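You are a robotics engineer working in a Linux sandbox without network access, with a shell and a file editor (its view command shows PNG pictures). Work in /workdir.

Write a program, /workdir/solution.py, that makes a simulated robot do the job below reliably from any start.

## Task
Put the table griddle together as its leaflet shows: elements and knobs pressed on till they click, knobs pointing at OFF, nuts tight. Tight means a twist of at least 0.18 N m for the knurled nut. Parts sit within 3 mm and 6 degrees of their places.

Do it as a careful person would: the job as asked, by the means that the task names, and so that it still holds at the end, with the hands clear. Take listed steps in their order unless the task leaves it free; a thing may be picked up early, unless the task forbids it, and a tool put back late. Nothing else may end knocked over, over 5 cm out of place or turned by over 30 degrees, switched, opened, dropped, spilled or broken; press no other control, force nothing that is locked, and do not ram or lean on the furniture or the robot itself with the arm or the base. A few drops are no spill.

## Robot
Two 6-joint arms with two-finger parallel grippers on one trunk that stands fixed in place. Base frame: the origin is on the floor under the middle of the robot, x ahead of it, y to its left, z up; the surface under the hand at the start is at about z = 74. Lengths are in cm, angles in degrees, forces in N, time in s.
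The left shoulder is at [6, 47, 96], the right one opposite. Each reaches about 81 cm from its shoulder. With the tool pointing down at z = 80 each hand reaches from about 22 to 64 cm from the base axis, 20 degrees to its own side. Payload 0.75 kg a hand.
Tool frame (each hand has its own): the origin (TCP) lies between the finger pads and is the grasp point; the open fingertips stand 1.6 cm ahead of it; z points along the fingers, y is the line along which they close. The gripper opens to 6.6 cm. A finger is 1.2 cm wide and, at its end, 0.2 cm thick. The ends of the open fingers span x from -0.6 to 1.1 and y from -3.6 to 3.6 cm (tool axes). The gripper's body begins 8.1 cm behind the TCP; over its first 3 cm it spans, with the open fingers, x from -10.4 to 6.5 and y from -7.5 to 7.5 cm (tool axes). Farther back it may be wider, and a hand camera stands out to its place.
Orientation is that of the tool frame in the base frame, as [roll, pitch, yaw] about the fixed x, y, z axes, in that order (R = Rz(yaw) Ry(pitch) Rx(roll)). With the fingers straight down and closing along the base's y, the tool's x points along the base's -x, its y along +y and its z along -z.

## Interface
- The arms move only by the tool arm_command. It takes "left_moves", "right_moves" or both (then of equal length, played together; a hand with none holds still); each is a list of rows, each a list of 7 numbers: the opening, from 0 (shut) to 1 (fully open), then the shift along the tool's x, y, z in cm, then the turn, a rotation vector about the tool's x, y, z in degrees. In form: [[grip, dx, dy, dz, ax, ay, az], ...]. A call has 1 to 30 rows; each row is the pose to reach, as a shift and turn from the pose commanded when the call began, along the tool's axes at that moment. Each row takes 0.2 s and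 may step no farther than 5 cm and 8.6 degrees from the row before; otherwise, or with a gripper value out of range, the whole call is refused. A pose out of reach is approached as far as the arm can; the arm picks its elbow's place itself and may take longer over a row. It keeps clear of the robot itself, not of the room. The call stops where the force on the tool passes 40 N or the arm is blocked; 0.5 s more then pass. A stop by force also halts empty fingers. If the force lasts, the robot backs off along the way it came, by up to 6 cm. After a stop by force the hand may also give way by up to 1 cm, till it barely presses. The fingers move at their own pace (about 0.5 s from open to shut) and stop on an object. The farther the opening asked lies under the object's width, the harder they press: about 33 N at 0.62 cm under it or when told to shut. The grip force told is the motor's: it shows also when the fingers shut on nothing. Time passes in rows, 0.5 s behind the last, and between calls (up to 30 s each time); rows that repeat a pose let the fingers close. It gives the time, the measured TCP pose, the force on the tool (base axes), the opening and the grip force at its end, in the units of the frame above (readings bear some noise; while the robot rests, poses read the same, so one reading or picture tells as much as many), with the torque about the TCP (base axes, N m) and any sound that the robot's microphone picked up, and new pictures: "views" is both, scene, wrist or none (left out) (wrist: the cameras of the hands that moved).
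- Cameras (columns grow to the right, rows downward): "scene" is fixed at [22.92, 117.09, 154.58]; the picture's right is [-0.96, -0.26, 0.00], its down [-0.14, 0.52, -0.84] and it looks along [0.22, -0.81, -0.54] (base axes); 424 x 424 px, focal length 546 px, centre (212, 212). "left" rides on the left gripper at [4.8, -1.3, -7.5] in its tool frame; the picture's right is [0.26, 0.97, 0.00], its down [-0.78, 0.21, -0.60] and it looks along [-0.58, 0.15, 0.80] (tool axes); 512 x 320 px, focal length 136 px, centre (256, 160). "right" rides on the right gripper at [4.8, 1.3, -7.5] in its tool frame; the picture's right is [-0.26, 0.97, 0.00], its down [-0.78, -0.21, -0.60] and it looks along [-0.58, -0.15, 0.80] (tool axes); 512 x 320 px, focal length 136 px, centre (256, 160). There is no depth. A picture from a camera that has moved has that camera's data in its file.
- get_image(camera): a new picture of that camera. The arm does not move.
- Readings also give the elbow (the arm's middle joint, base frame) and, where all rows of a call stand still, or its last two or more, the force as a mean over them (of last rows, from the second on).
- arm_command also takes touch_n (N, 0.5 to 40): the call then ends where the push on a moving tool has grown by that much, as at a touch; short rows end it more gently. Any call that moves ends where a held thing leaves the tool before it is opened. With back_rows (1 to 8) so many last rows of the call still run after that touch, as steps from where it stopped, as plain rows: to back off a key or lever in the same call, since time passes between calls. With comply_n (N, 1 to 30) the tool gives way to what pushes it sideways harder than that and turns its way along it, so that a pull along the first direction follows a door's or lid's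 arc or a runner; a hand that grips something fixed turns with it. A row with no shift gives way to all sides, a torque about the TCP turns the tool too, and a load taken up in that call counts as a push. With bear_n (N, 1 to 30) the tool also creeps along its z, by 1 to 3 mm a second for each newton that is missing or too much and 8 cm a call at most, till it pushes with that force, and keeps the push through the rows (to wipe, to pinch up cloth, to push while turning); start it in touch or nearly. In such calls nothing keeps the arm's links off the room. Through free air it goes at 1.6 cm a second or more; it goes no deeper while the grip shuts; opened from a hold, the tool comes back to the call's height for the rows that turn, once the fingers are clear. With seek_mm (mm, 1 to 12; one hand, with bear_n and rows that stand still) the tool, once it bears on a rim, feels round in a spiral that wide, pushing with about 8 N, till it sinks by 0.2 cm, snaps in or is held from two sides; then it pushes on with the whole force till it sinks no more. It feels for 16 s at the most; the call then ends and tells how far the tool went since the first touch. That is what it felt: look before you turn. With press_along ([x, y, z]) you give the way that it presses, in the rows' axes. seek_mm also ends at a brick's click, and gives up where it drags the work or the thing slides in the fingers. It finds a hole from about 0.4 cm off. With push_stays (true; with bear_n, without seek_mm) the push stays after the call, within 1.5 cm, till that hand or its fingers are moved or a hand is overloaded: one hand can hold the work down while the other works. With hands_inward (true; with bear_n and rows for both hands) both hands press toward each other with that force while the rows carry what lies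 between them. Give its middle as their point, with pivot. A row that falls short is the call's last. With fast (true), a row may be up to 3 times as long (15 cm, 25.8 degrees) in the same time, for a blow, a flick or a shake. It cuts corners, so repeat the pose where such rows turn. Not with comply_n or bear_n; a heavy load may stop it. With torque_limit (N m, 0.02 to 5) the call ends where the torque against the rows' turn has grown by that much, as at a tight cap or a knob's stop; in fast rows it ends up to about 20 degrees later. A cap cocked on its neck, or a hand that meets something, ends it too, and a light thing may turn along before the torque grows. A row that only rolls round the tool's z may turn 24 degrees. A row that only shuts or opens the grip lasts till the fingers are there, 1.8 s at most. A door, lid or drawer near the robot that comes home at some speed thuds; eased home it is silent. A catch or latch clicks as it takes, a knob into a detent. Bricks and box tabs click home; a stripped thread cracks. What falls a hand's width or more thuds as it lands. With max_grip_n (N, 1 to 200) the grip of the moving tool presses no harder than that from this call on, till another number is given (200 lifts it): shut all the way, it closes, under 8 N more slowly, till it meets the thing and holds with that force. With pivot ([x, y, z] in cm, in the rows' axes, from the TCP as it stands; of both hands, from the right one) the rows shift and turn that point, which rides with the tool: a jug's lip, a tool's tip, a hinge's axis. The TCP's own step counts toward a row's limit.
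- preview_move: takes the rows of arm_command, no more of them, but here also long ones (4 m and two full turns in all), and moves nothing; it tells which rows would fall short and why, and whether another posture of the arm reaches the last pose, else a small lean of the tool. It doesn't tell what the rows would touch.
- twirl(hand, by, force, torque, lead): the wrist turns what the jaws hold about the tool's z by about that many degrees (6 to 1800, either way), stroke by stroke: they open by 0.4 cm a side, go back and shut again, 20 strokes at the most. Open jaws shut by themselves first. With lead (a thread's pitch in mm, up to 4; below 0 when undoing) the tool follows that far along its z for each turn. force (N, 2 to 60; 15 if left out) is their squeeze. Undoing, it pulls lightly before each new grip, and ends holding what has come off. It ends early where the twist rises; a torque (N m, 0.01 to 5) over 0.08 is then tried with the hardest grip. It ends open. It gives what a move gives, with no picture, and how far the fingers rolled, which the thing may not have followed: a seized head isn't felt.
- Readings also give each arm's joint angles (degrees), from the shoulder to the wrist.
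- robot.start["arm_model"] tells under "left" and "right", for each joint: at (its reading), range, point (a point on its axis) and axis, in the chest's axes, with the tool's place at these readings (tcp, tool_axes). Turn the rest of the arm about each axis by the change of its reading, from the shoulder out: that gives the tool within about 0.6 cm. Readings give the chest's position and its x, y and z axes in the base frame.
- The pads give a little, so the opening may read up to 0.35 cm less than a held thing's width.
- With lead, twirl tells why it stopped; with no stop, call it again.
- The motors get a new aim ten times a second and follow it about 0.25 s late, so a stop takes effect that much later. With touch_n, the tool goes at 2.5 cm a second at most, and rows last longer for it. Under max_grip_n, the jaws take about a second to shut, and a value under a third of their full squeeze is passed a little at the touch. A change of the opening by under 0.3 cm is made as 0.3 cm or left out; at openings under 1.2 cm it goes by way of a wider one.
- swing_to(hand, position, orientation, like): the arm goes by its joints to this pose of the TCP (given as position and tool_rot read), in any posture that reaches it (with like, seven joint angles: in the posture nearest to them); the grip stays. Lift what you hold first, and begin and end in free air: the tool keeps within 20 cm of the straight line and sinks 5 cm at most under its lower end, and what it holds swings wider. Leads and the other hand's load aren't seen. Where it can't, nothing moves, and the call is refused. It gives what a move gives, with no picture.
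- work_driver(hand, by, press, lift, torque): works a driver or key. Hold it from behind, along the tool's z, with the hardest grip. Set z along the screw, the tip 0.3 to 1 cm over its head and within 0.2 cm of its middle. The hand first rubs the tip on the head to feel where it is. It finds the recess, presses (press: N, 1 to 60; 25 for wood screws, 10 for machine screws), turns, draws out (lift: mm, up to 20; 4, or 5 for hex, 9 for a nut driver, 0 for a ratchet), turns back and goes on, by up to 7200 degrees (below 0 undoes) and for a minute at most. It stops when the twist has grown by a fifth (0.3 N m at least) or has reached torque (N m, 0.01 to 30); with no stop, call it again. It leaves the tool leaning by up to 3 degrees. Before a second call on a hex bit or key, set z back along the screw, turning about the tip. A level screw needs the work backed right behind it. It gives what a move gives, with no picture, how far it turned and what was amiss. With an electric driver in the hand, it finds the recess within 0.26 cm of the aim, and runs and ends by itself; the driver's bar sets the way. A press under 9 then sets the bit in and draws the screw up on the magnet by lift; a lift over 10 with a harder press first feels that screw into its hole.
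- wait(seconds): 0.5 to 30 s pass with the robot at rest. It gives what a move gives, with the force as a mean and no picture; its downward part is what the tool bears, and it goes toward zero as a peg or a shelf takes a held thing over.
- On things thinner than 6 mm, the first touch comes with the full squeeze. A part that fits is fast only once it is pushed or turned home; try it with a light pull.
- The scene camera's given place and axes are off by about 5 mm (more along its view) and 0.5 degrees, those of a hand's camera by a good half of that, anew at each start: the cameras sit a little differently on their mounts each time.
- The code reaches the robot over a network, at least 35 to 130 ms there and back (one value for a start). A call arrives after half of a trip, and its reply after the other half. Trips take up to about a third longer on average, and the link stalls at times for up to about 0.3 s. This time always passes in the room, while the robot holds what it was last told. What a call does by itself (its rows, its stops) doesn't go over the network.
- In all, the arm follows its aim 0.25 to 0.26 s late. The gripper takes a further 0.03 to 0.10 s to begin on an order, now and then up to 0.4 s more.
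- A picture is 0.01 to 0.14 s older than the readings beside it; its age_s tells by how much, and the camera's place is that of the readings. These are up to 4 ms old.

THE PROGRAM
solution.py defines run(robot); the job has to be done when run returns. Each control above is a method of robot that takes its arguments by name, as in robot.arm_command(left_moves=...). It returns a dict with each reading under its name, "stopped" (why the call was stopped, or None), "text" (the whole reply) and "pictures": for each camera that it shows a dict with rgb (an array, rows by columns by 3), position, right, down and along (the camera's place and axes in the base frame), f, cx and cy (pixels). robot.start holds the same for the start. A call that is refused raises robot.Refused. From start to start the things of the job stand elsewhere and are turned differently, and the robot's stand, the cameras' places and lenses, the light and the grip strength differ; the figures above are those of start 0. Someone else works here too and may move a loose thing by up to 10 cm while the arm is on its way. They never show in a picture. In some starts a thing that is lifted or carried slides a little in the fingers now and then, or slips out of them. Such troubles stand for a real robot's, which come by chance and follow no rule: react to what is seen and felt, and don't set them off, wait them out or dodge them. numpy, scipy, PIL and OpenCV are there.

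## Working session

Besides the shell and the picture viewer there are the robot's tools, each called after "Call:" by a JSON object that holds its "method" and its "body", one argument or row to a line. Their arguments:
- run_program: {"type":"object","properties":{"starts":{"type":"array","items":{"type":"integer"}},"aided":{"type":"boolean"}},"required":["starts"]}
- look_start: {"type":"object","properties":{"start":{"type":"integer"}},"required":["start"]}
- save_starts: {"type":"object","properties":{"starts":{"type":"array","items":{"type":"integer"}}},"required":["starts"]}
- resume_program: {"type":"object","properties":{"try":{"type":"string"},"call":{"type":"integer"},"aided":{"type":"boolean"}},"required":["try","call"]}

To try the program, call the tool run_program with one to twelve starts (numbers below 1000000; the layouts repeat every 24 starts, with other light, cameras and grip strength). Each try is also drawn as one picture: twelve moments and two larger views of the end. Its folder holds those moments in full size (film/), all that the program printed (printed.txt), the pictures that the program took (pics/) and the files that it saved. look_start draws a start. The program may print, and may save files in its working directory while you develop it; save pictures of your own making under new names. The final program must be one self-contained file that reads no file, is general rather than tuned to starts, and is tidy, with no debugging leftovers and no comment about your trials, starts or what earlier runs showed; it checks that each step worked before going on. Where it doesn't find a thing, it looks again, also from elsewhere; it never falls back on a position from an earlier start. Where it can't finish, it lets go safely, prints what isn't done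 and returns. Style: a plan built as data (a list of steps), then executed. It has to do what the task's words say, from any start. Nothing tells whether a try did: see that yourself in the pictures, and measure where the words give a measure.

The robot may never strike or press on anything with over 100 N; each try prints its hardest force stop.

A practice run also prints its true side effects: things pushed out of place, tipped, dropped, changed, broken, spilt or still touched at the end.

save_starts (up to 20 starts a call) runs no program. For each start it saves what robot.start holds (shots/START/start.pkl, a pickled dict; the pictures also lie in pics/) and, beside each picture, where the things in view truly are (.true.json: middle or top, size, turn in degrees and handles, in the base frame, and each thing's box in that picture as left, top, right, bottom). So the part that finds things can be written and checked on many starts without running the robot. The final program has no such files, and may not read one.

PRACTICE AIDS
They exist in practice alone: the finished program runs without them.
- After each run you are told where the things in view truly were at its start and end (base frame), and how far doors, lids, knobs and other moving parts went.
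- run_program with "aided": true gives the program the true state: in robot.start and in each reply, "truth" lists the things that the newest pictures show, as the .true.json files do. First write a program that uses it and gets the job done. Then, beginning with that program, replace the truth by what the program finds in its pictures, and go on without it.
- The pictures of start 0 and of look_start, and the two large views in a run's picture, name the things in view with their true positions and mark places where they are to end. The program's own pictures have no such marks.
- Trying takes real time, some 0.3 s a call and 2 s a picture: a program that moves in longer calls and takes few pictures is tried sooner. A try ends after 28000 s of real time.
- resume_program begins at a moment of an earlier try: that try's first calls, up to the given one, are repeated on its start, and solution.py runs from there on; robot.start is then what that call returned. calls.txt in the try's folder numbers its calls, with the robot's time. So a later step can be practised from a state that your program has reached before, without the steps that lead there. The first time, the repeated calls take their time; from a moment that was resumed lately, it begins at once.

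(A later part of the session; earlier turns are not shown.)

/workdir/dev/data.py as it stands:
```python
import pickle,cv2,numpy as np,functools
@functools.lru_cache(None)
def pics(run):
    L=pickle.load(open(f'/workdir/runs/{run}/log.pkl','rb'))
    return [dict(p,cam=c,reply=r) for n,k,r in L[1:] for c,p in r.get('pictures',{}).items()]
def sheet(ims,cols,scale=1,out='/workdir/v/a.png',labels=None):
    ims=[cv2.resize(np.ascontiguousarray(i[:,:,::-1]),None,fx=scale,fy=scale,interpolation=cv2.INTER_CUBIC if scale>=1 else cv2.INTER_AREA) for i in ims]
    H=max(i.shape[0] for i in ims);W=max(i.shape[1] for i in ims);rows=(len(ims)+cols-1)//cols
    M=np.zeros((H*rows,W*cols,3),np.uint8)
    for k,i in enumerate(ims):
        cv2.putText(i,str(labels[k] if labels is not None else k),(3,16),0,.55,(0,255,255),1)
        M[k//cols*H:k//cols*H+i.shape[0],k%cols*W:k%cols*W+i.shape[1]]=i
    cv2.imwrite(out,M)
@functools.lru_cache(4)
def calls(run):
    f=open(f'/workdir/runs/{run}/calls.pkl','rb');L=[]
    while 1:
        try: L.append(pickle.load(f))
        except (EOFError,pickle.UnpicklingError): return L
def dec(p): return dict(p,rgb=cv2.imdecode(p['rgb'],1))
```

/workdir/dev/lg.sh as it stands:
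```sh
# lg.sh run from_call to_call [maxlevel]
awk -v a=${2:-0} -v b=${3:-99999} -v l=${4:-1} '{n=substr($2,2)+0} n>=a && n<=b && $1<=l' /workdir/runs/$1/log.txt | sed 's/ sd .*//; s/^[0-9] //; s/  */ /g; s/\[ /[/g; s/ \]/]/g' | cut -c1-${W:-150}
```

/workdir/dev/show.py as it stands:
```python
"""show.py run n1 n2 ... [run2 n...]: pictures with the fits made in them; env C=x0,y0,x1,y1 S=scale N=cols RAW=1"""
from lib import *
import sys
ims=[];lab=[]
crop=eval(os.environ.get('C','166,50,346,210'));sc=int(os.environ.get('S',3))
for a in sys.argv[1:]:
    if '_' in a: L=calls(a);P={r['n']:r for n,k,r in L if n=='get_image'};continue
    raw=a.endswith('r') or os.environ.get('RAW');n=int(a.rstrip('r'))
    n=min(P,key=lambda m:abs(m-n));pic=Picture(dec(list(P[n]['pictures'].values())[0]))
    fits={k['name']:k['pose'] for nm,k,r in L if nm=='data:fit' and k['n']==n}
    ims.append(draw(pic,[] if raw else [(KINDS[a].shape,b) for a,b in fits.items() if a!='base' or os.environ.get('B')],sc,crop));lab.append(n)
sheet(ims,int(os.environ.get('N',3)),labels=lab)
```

View /workdir/v/a.png

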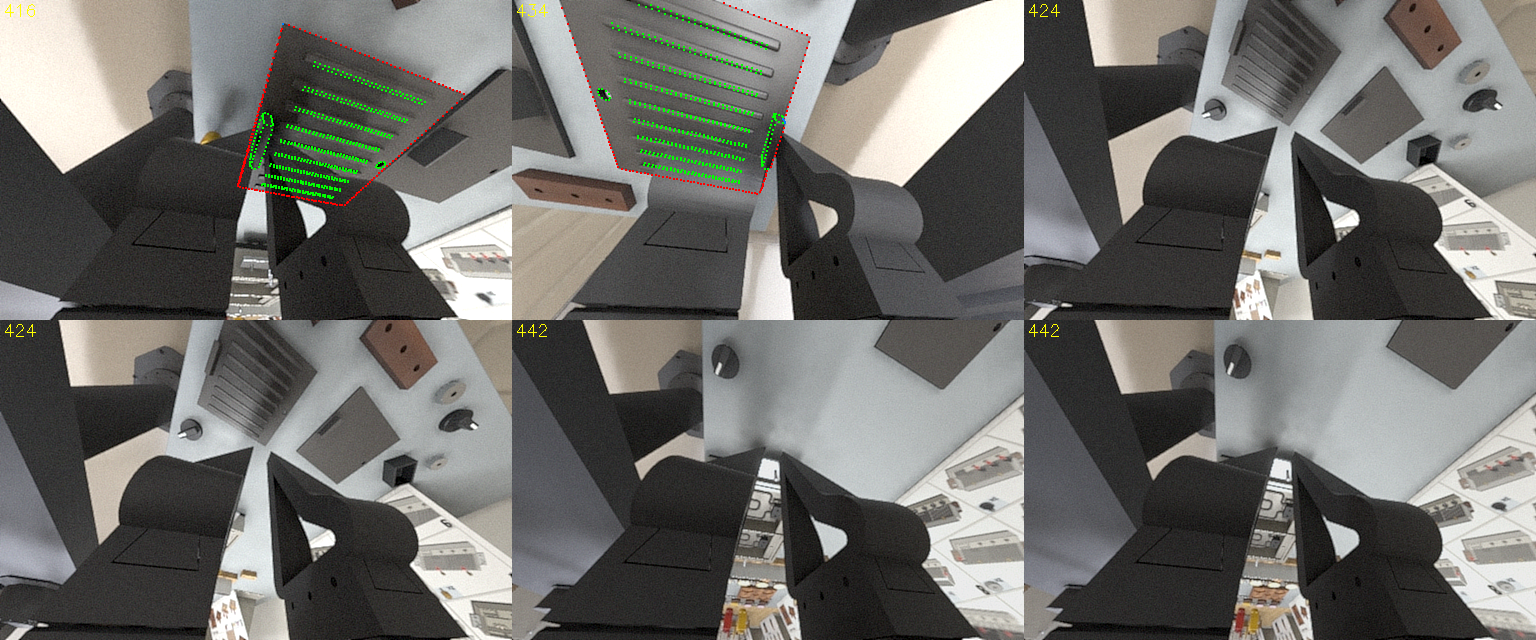

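```bash
cd /workdir/dev && W=170 sh lg.sh 025_start42 140 170 2 | grep -v "candidates\|roll call" | tail -14; for r in 26 40; do echo; W=150 sh lg.sh 025_start$r 200 9999 1 | grep "peck\|CHECK\|twirl\|TROUBLE\|SLID\|base moved" | grep -v SAID | sed 's/offset \[[^]]*\] //; s/\(at \[[^ ]* [^ ]* [^ ]*\)[^]]*/\1/; s/seated //; s/astray //; s/share //' | cut -d' ' -f1,3- | awk '/peck/{p=$0;n++;next} {if(n)print p; n=0; print}'; done
```

```text
[144 259s] landed [0.25 -0.08 0.06]
[149 265s] measure knob q 0.77 share 1.0 surprise 0.52 [0.02 0.04 0.01 -0.23 0.34 -0.26]
[149 265s] clear [('knob', 13.3), ('lock pin', inf)]
[149 265s] pick knob left [33.52 13.12 73.79] lean 24.0 skew -14 [-47.09 27.48 118.48 -38.64 15.24 61.62]
[152 274s] measure knob q 0.8 share 1.0 surprise 0.52 [0.06 0.14 -0.02 -0.18 0.01 -0.14]
[154 276s] measure knob q 0.79 share 1.0 surprise 0.59 [0.02 0.04 0.01 -0.17 -0.09 -0.04]
[156 280s] gripped 0.88 of 0.9 [0.04 0.12 -0.07 -0.03 0.18 -0.04]
[158 282s] measure knob q 0.8 share 0.59 surprise 1.24 [-0. 0.09 0.03 -0.58 -0.2 0.21]
[158 282s] set down knob [69.8 34. 74.] -111.18
[160 287s] measure knob q 0.79 share 0.59 surprise 1.53 [-0.01 0.08 0.04 -1.2 -0.32 0.01]
[161 290s] landed [0.09 0.03 0.08]
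[166 297s] measure knob q 0.77 share 1.0 surprise 0.81 [0.02 -0.07 -0.07 0.15 0.54 0.6]
[166 297s] clear [('lock pin', inf)]
[166 297s] STOPPED the lock pin can't be moved out of the base's way

[237 base moved [34.61 -4.5 74.08] -85.15 [0.03 0.41 0.08 0. -0.02 -0.15]
[252 peck 1 at [-0.09 -0.01 -0.01] sunk 0.61 of 0.33
[257 CHECK ceramic rest 0.83 0.8 0.8 [-0.1 -0.01 0.09] [-1.32 1.26 0.14] True
[266 SLID False 0.64 0.76 0.78 2.05 [0.85 0.03 -0.03 0.17 -0.55 0.83]
[268 SLID False 0.66 0.8 0.74 2.07 [0.85 0.01 -0.04 -1.01 -0.7 1.21]
[287 peck 0 at [-0.03 0.03 0.01] sunk 0.59 of 0.33
[292 CHECK ceramic rest 0.85 0.86 0.83 [0.04 -0.02 0.] [-2.19 0.41 0.06] True
[306 peck 0 at [0.02 -0.01 0.08] sunk 0.57 of 0.33
[315 CHECK heating element 0.73 0.73 0.78 [0.01 0.05 -0.02] [-0.28 -0.31 -0.13] True
[330 peck 0 at [0.01 0.04 0.09] sunk 0.56 of 0.33
[338 CHECK heating element 0.68 0.69 0.92 [-0.01 -0.03 -0.04] [-0.24 -0.25 0.08] True
[355 peck 3 at [0.06 0.02 -0.07] sunk 0.67 of 0.33
[360 CHECK ribbed plate 0.66 0.7 0.45 [-0.16 0.07 0.06] [-0.43 -1.5 -0.26] True
[373 peck 0 at [-0.01 -0.06 0.01] sunk 0.59 of 0.33
[378 CHECK flat plate 0.72 0.73 0.15 [0.13 0.05 -0.16] [1.21 -0.13 0.84] True
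[391 peck 0 at [-0.01 0.11 0.79] sunk 0.91 of 0.45
[397 CHECK lock pin 0.81 0.82 0.71 [0.03 0.13 0.18] [0.84 0.57 -0.6] True
[411 peck 0 at [-0.11 -0.08 0.74] sunk 0.96 of 0.45
[417 CHECK lock pin 0.64 0.65 0.73 [-0.02 0.11 0.14] [1.92 -2.34 1.02] True
[431 peck 0 at [-0.12 0.07 1.41] sunk 1.09 of 0.45
[437 CHECK side handle 0.74 0.74 0.86 [-0.05 -0.05 0.02] [-0.16 1.1 -0.41] True
[467 peck 0 at [-0.04 -0.13 1.47] sunk 1.03 of 0.45
[473 CHECK side handle 0.7 0.75 0.86 [0. 0.26 -0.15] [-1.35 -0.63 -0.09] False
[475 CHECK side handle 0.81 0.82 0.92 [0.06 -0.1 -0.02] [0.49 1.49 -0.06] True
[489 peck 0 at [0.07 -0.02 0.57] sunk 0.53 of 0.33
[495 twirl [-0.57 0.14 -0.29 -2.29 3.63 -157.8] 6.57
[502 twirl [0.28 -0.26 0.05 0.21 0.4 1.89] 3.84
[503 twirl [0.36 -0.31 -0.33 -3.26 3.57 -142.06] 6.61

[204 base moved [41.74 -7.49 74.1] -75.53 [0.08 0.33 0.1 0.09 -0.11 -0.53]
[217 peck 0 at [-0.05 0.08 -0.1] sunk 0.7 of 0.33
[222 CHECK ceramic rest 0.82 0.82 0.8 [0.42 -0.03 0.01] [-2.99 6.41 -0.15] False
[253 peck 0 at [-0.04 -0.01 0.13] sunk 0.47 of 0.33
[259 CHECK ceramic rest 0.83 0.85 0.82 [-0.04 0.04 -0.06] [3. 0.06 -0.05] True
[272 peck 0 at [0.13 0.02 0.08] sunk 0.57 of 0.33
[282 CHECK heating element 0.75 0.75 0.73 [0.01 0.04 -0.02] [-0.22 -0.32 -0.11] True
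[296 peck 0 at [0.05 -0.02 0.08] sunk 0.57 of 0.33
[305 CHECK heating element 0.76 0.77 0.76 [0.01 0.04 -0.04] [-0.22 -0.49 -0.06] True
[320 peck 0 at [-0.02 0.06 -0.06] sunk 0.66 of 0.33
[325 CHECK ribbed plate 0.65 0.72 0.29 [-0.17 -0.31 0.24] [0.86 0.19 0.23] False
[327 CHECK ribbed plate 0.7 0.73 0.47 [-0.09 0.02 0.05] [-0.97 -0.86 -0.45] True
[339 SLID False 0.71 0.8 0.1 0.65 [-0.03 -0.06 -0.02 -0.47 -0.01 -0.04]
[340 peck 0 at [-0.06 -0.12 0.25] sunk 0.35 of 0.33
[346 CHECK flat plate 0.67 0.71 0.17 [-0.13 -0.42 0.22] [0.84 0.89 1.47] False
[348 CHECK flat plate 0.59 0.77 0.15 [-0.07 -0. 0.07] [-0.08 -0.79 -0.72] True
[361 peck 0 at [-0.18 0.02 0.76] sunk 0.94 of 0.45
[367 CHECK lock pin 0.84 0.79 0.7 [0.01 -0.05 0.11] [1.42 1.23 -1.48] True
[381 peck 0 at [-0.13 -0.08 0.66] sunk 1.04 of 0.45
[387 CHECK lock pin 0.52 0.62 0.68 [-0.28 0.12 0.4] [-0.87 -3.99 0.2] False
[389 CHECK lock pin 0.77 0.78 0.66 [-0.14 0. 0.47] [-1.17 -0.69 -1.23] False
[404 peck 1 at [0.09 0.14 1.75] sunk 0.75 of 0.45
[410 CHECK side handle 0.78 0.66 0.86 [-0.11 0.41 0.49] [1.09 -1.08 0.16] False
[442 peck 0 at [-0.05 -0.11 1.41] sunk 1.09 of 0.45
[448 CHECK side handle 0.73 0.74 0.86 [-0.03 -0.02 -0.1] [-0.41 0.42 0.21] True
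[463 peck 0 at [-0.04 -0. 0.67] sunk 0.43 of 0.33
[470 twirl [-0.19 -0.02 -0.12 -4.46 7.27 -136.86] 6.59
[471 twirl [0.57 -0.72 1.39 -0.65 1.36 -44.95] 0.0
[478 twirl [0.19 -0.32 0.28 -3.49 6.53 -135.98] 3.8
[479 twirl [-0.6 -0.02 0.43 -3.55 6.71 -143.82] 6.59
[486 twirl [0.58 1.13 -0.21 -3.79 7.98 -153.58] 6.52
[493 twirl [0.09 -0.22 0.14 1.12 0.06 2.27] 6.55
[494 twirl [0.05 -0.22 0.24 0.97 0.73 -1.58] 3.82
[499 CHECK knurled nut 0.86 0.87 0.87 [-0.08 0.01 0.24] [-2.39 -1.71 0.65] True
[530 SLID False 0.44 0.53 2.47 3.78 [0.13 0.6 0.21 22.98 3.54 -0.2]
[532 SLID False 0.49 0.62 2.28 3.58 [0.12 0.66 -0.01 21.02 3.36 -0.18]
[534 peck 1 at [-0.02 -0.04 0.57] sunk 0.53 of 0.33
[541 twirl [0.13 -0.07 0.69 -10.63 -4.42 -151.56] 6.61
```

```bash
cd /workdir/dev && cat > t.py <<'E'
from lib import *
for run in ('025_start26','025_start40'):
  L=[x for x in calls(run) if not x[0].startswith('data')]
  for i,(nm,k,r) in enumerate(L):
    if nm=='twirl':
        h=k['hand'];p=L[i-1][2]
        print(r['n'],round(r['clock']-p['clock']),h,p[h+'_position'],p[h+'_joint angles'][-1],'->',r[h+'_position'],r[h+'_joint angles'][4:],r[h+'_grip_width'],r['fingers rolled'],r['strokes'],r['stopped'])
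E
python t.py;  W=170 sh lg.sh 025_start42 100 135 2 | grep -v "candidates\|roll call" | grep -i "pin\|landed"; C=206,80,316,190 S=4 N=3 python show.py 025_start40 528 530 532r
```

```text
495 73 left [35.45, 10.85, 81.92] 4.8 -> [34.93, 11.05, 81.71] [3.1, 55.1, -151.7] 6.57 654.0 5 None
502 51 left [35.38, 10.9, 81.99] 5.0 -> [35.82, 10.65, 82.07] [4.2, 57.2, 6.5] 3.84 720.0 6 None
503 83 left [35.82, 10.65, 82.07] 6.5 -> [35.9, 10.59, 81.68] [4.1, 57.3, -137.5] 6.61 720.0 6 None
470 59 left [39.42, 8.24, 81.68] -6.8 -> [39.32, 8.18, 81.7] [2.2, 68.8, -144.2] 6.59 278.0 4 None
471 80 left [39.32, 8.18, 81.7] -144.2 -> [40.04, 7.48, 83.2] [1.1, 70.8, -51.4] 0.0 370.0 3 the grip shut on nothing
478 63 left [39.46, 8.27, 81.71] -6.8 -> [39.69, 7.88, 82.1] [1.7, 68.9, -143.0] 3.8 560.0 8 None
479 69 left [39.69, 7.88, 82.1] -143.0 -> [38.89, 8.19, 82.25] [1.6, 67.5, -150.2] 6.59 370.0 5 None
486 66 left [39.51, 8.25, 81.67] -6.7 -> [40.09, 9.33, 81.6] [1.3, 67.2, -161.7] 6.52 461.0 4 None
493 36 left [39.43, 8.22, 81.81] -6.9 -> [39.59, 7.97, 81.95] [1.5, 70.1, -4.4] 6.55 165.0 4 the twist at the wrist rose to the torque asked for
494 12 left [39.59, 7.97, 81.95] -4.4 -> [39.56, 7.96, 82.05] [1.8, 70.6, -8.4] 3.82 0.0 2 the twist at the wrist rose to the torque asked for
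541 63 right [47.33, -23.09, 81.91] 5.0 -> [47.48, -23.03, 82.68] [2.2, 70.8, 157.0] 6.61 690.0 5 None
[101 174s] measure pin block q 0.78 share 0.73 surprise 0.47 [-0. -0.03 0.03 -0.17 -0.01 0.05]
[101 174s] set down pin block [48.2 40. 74.] 174.31
[104 182s] measure pin block q 0.74 share 0.7 surprise 0.63 [-0.02 -0.02 0.03 -0.39 0.29 0.2]
[105 186s] landed [0.07 -0.03 0.11]
[110 191s] measure pin block q 0.79 share 1.0 surprise 0.7 [-0.03 0.03 0.14 0.24 0.16 -0.3]
[121 212s] landed [0.12 0.03 0.22]
[126 218s] clear [('knob', 12.4), ('knob', 13.3), ('lock pin', 6.4)]
[126 218s] pick lock pin right [38.12 -12.15 73.96] lean 0.0 skew 0 [47.82 39.1 88.05 -1.79 54.74 -50.84]
[129 227s] measure lock pin q 0.13 share 1.0 surprise 1.44 [-0.07 0.84 0.06 -0.04 0.02 0.35]
[129 227s] TROUBLE the lock pin is not seen where it should be
[133 235s] FOUND lock pin [40.61 -16.56 74.76] 90.0
[133 235s] clear [('knob', 12.4), ('knob', 13.3), ('lock pin', inf)]
```

View /workdir/v/a.png

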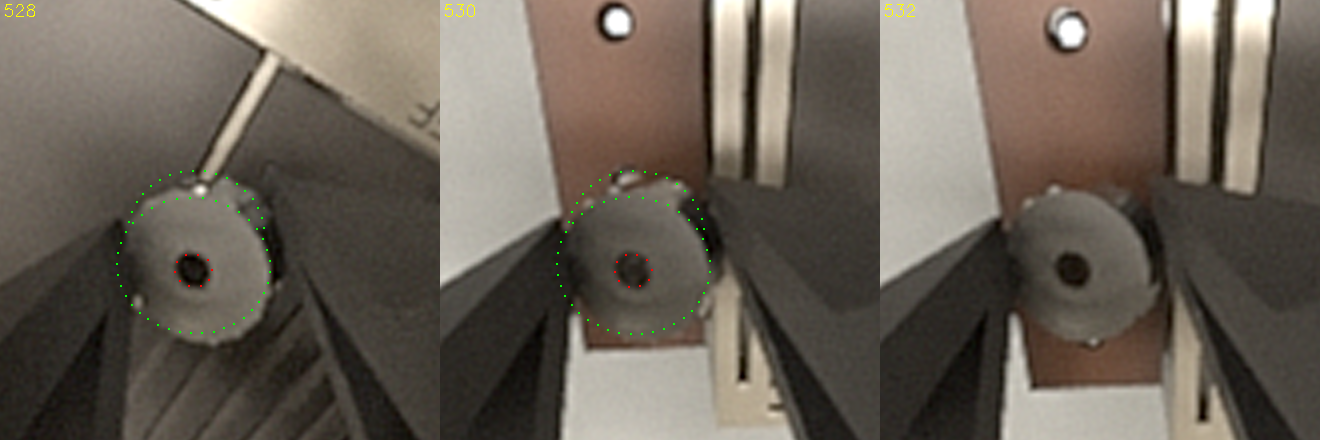

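```bash
cd /workdir/dev && W=170 sh lg.sh 025_start40 499 528 2 | grep -v "candidates\|roll call\|CHECK\|measure base" | tail -17; C=186,60,346,200 S=2 N=4 python show.py 025_start40 507 509 516 522 025_start42 129r 131r 133r
```

```text
[499 1211s] == step 14 cpu 51.02
[499 1211s] choose 0.01 [(inf, None), (8.1, 'left')]
[499 1211s] pick knurled nut left [69.15 28.66 74.03] lean 30.0 skew 0 [-15.11 57.6 59.13 -6.74 32.47 7.89]
[502 1216s] measure knurled nut q 0.66 share 1.0 surprise 0.62 [-0.16 -0.01 0.01 -0.13 -0. -2.79]
[504 1218s] measure knurled nut q 0.67 share 1.0 surprise 0.44 [0.02 0.01 0.03 0.01 0.14 -0.15]
[507 1226s] gripped 2.45 of 2.54 [0.1 0.1 -0.07 -0.23 0.16 0.09]
[509 1228s] measure knurled nut q 0.73 share 0.64 surprise 0.78 [0.05 -0.03 0.02 -0.24 0.23 0.11]
[509 1228s] set down knurled nut [40.55 -6.62 79.81] -44.99
[511 1234s] measure knurled nut q 0.73 share 0.64 surprise 0.69 [0.05 -0.03 0.03 -0.36 -0.58 0.05]
[512 1237s] landed [0.03 -0.36 0.44]
[517 1242s] measure knurled nut q 0.47 share 0.86 surprise 0.85 [-0.11 -0.13 0.07 0.37 -0.21 0.97]
[517 1242s] choose 0.01 [(0.0, 'right')]
[517 1242s] pick knurled nut right [40.48 -7.05 79.88] lean 0.0 skew 0 [48.15 43.92 68.97 1.28 69.12 -6.63]
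[520 1250s] measure knurled nut q 0.58 share 1.0 surprise 1.43 [0.68 -0.21 0.07 0.2 0.12 1.42]
[522 1253s] measure knurled nut q 0.46 share 1.0 surprise 0.68 [-0. 0.01 0.04 0.09 0.08 0.]
[526 1264s] gripped 2.57 of 2.54 [0.07 -0.41 0.16 0.07 0.11 0.44]
[528 1266s] measure knurled nut q 0.46 share 0.85 surprise 5.06 [0.15 0.18 0.09 3.85 1.16 -0.17]
```

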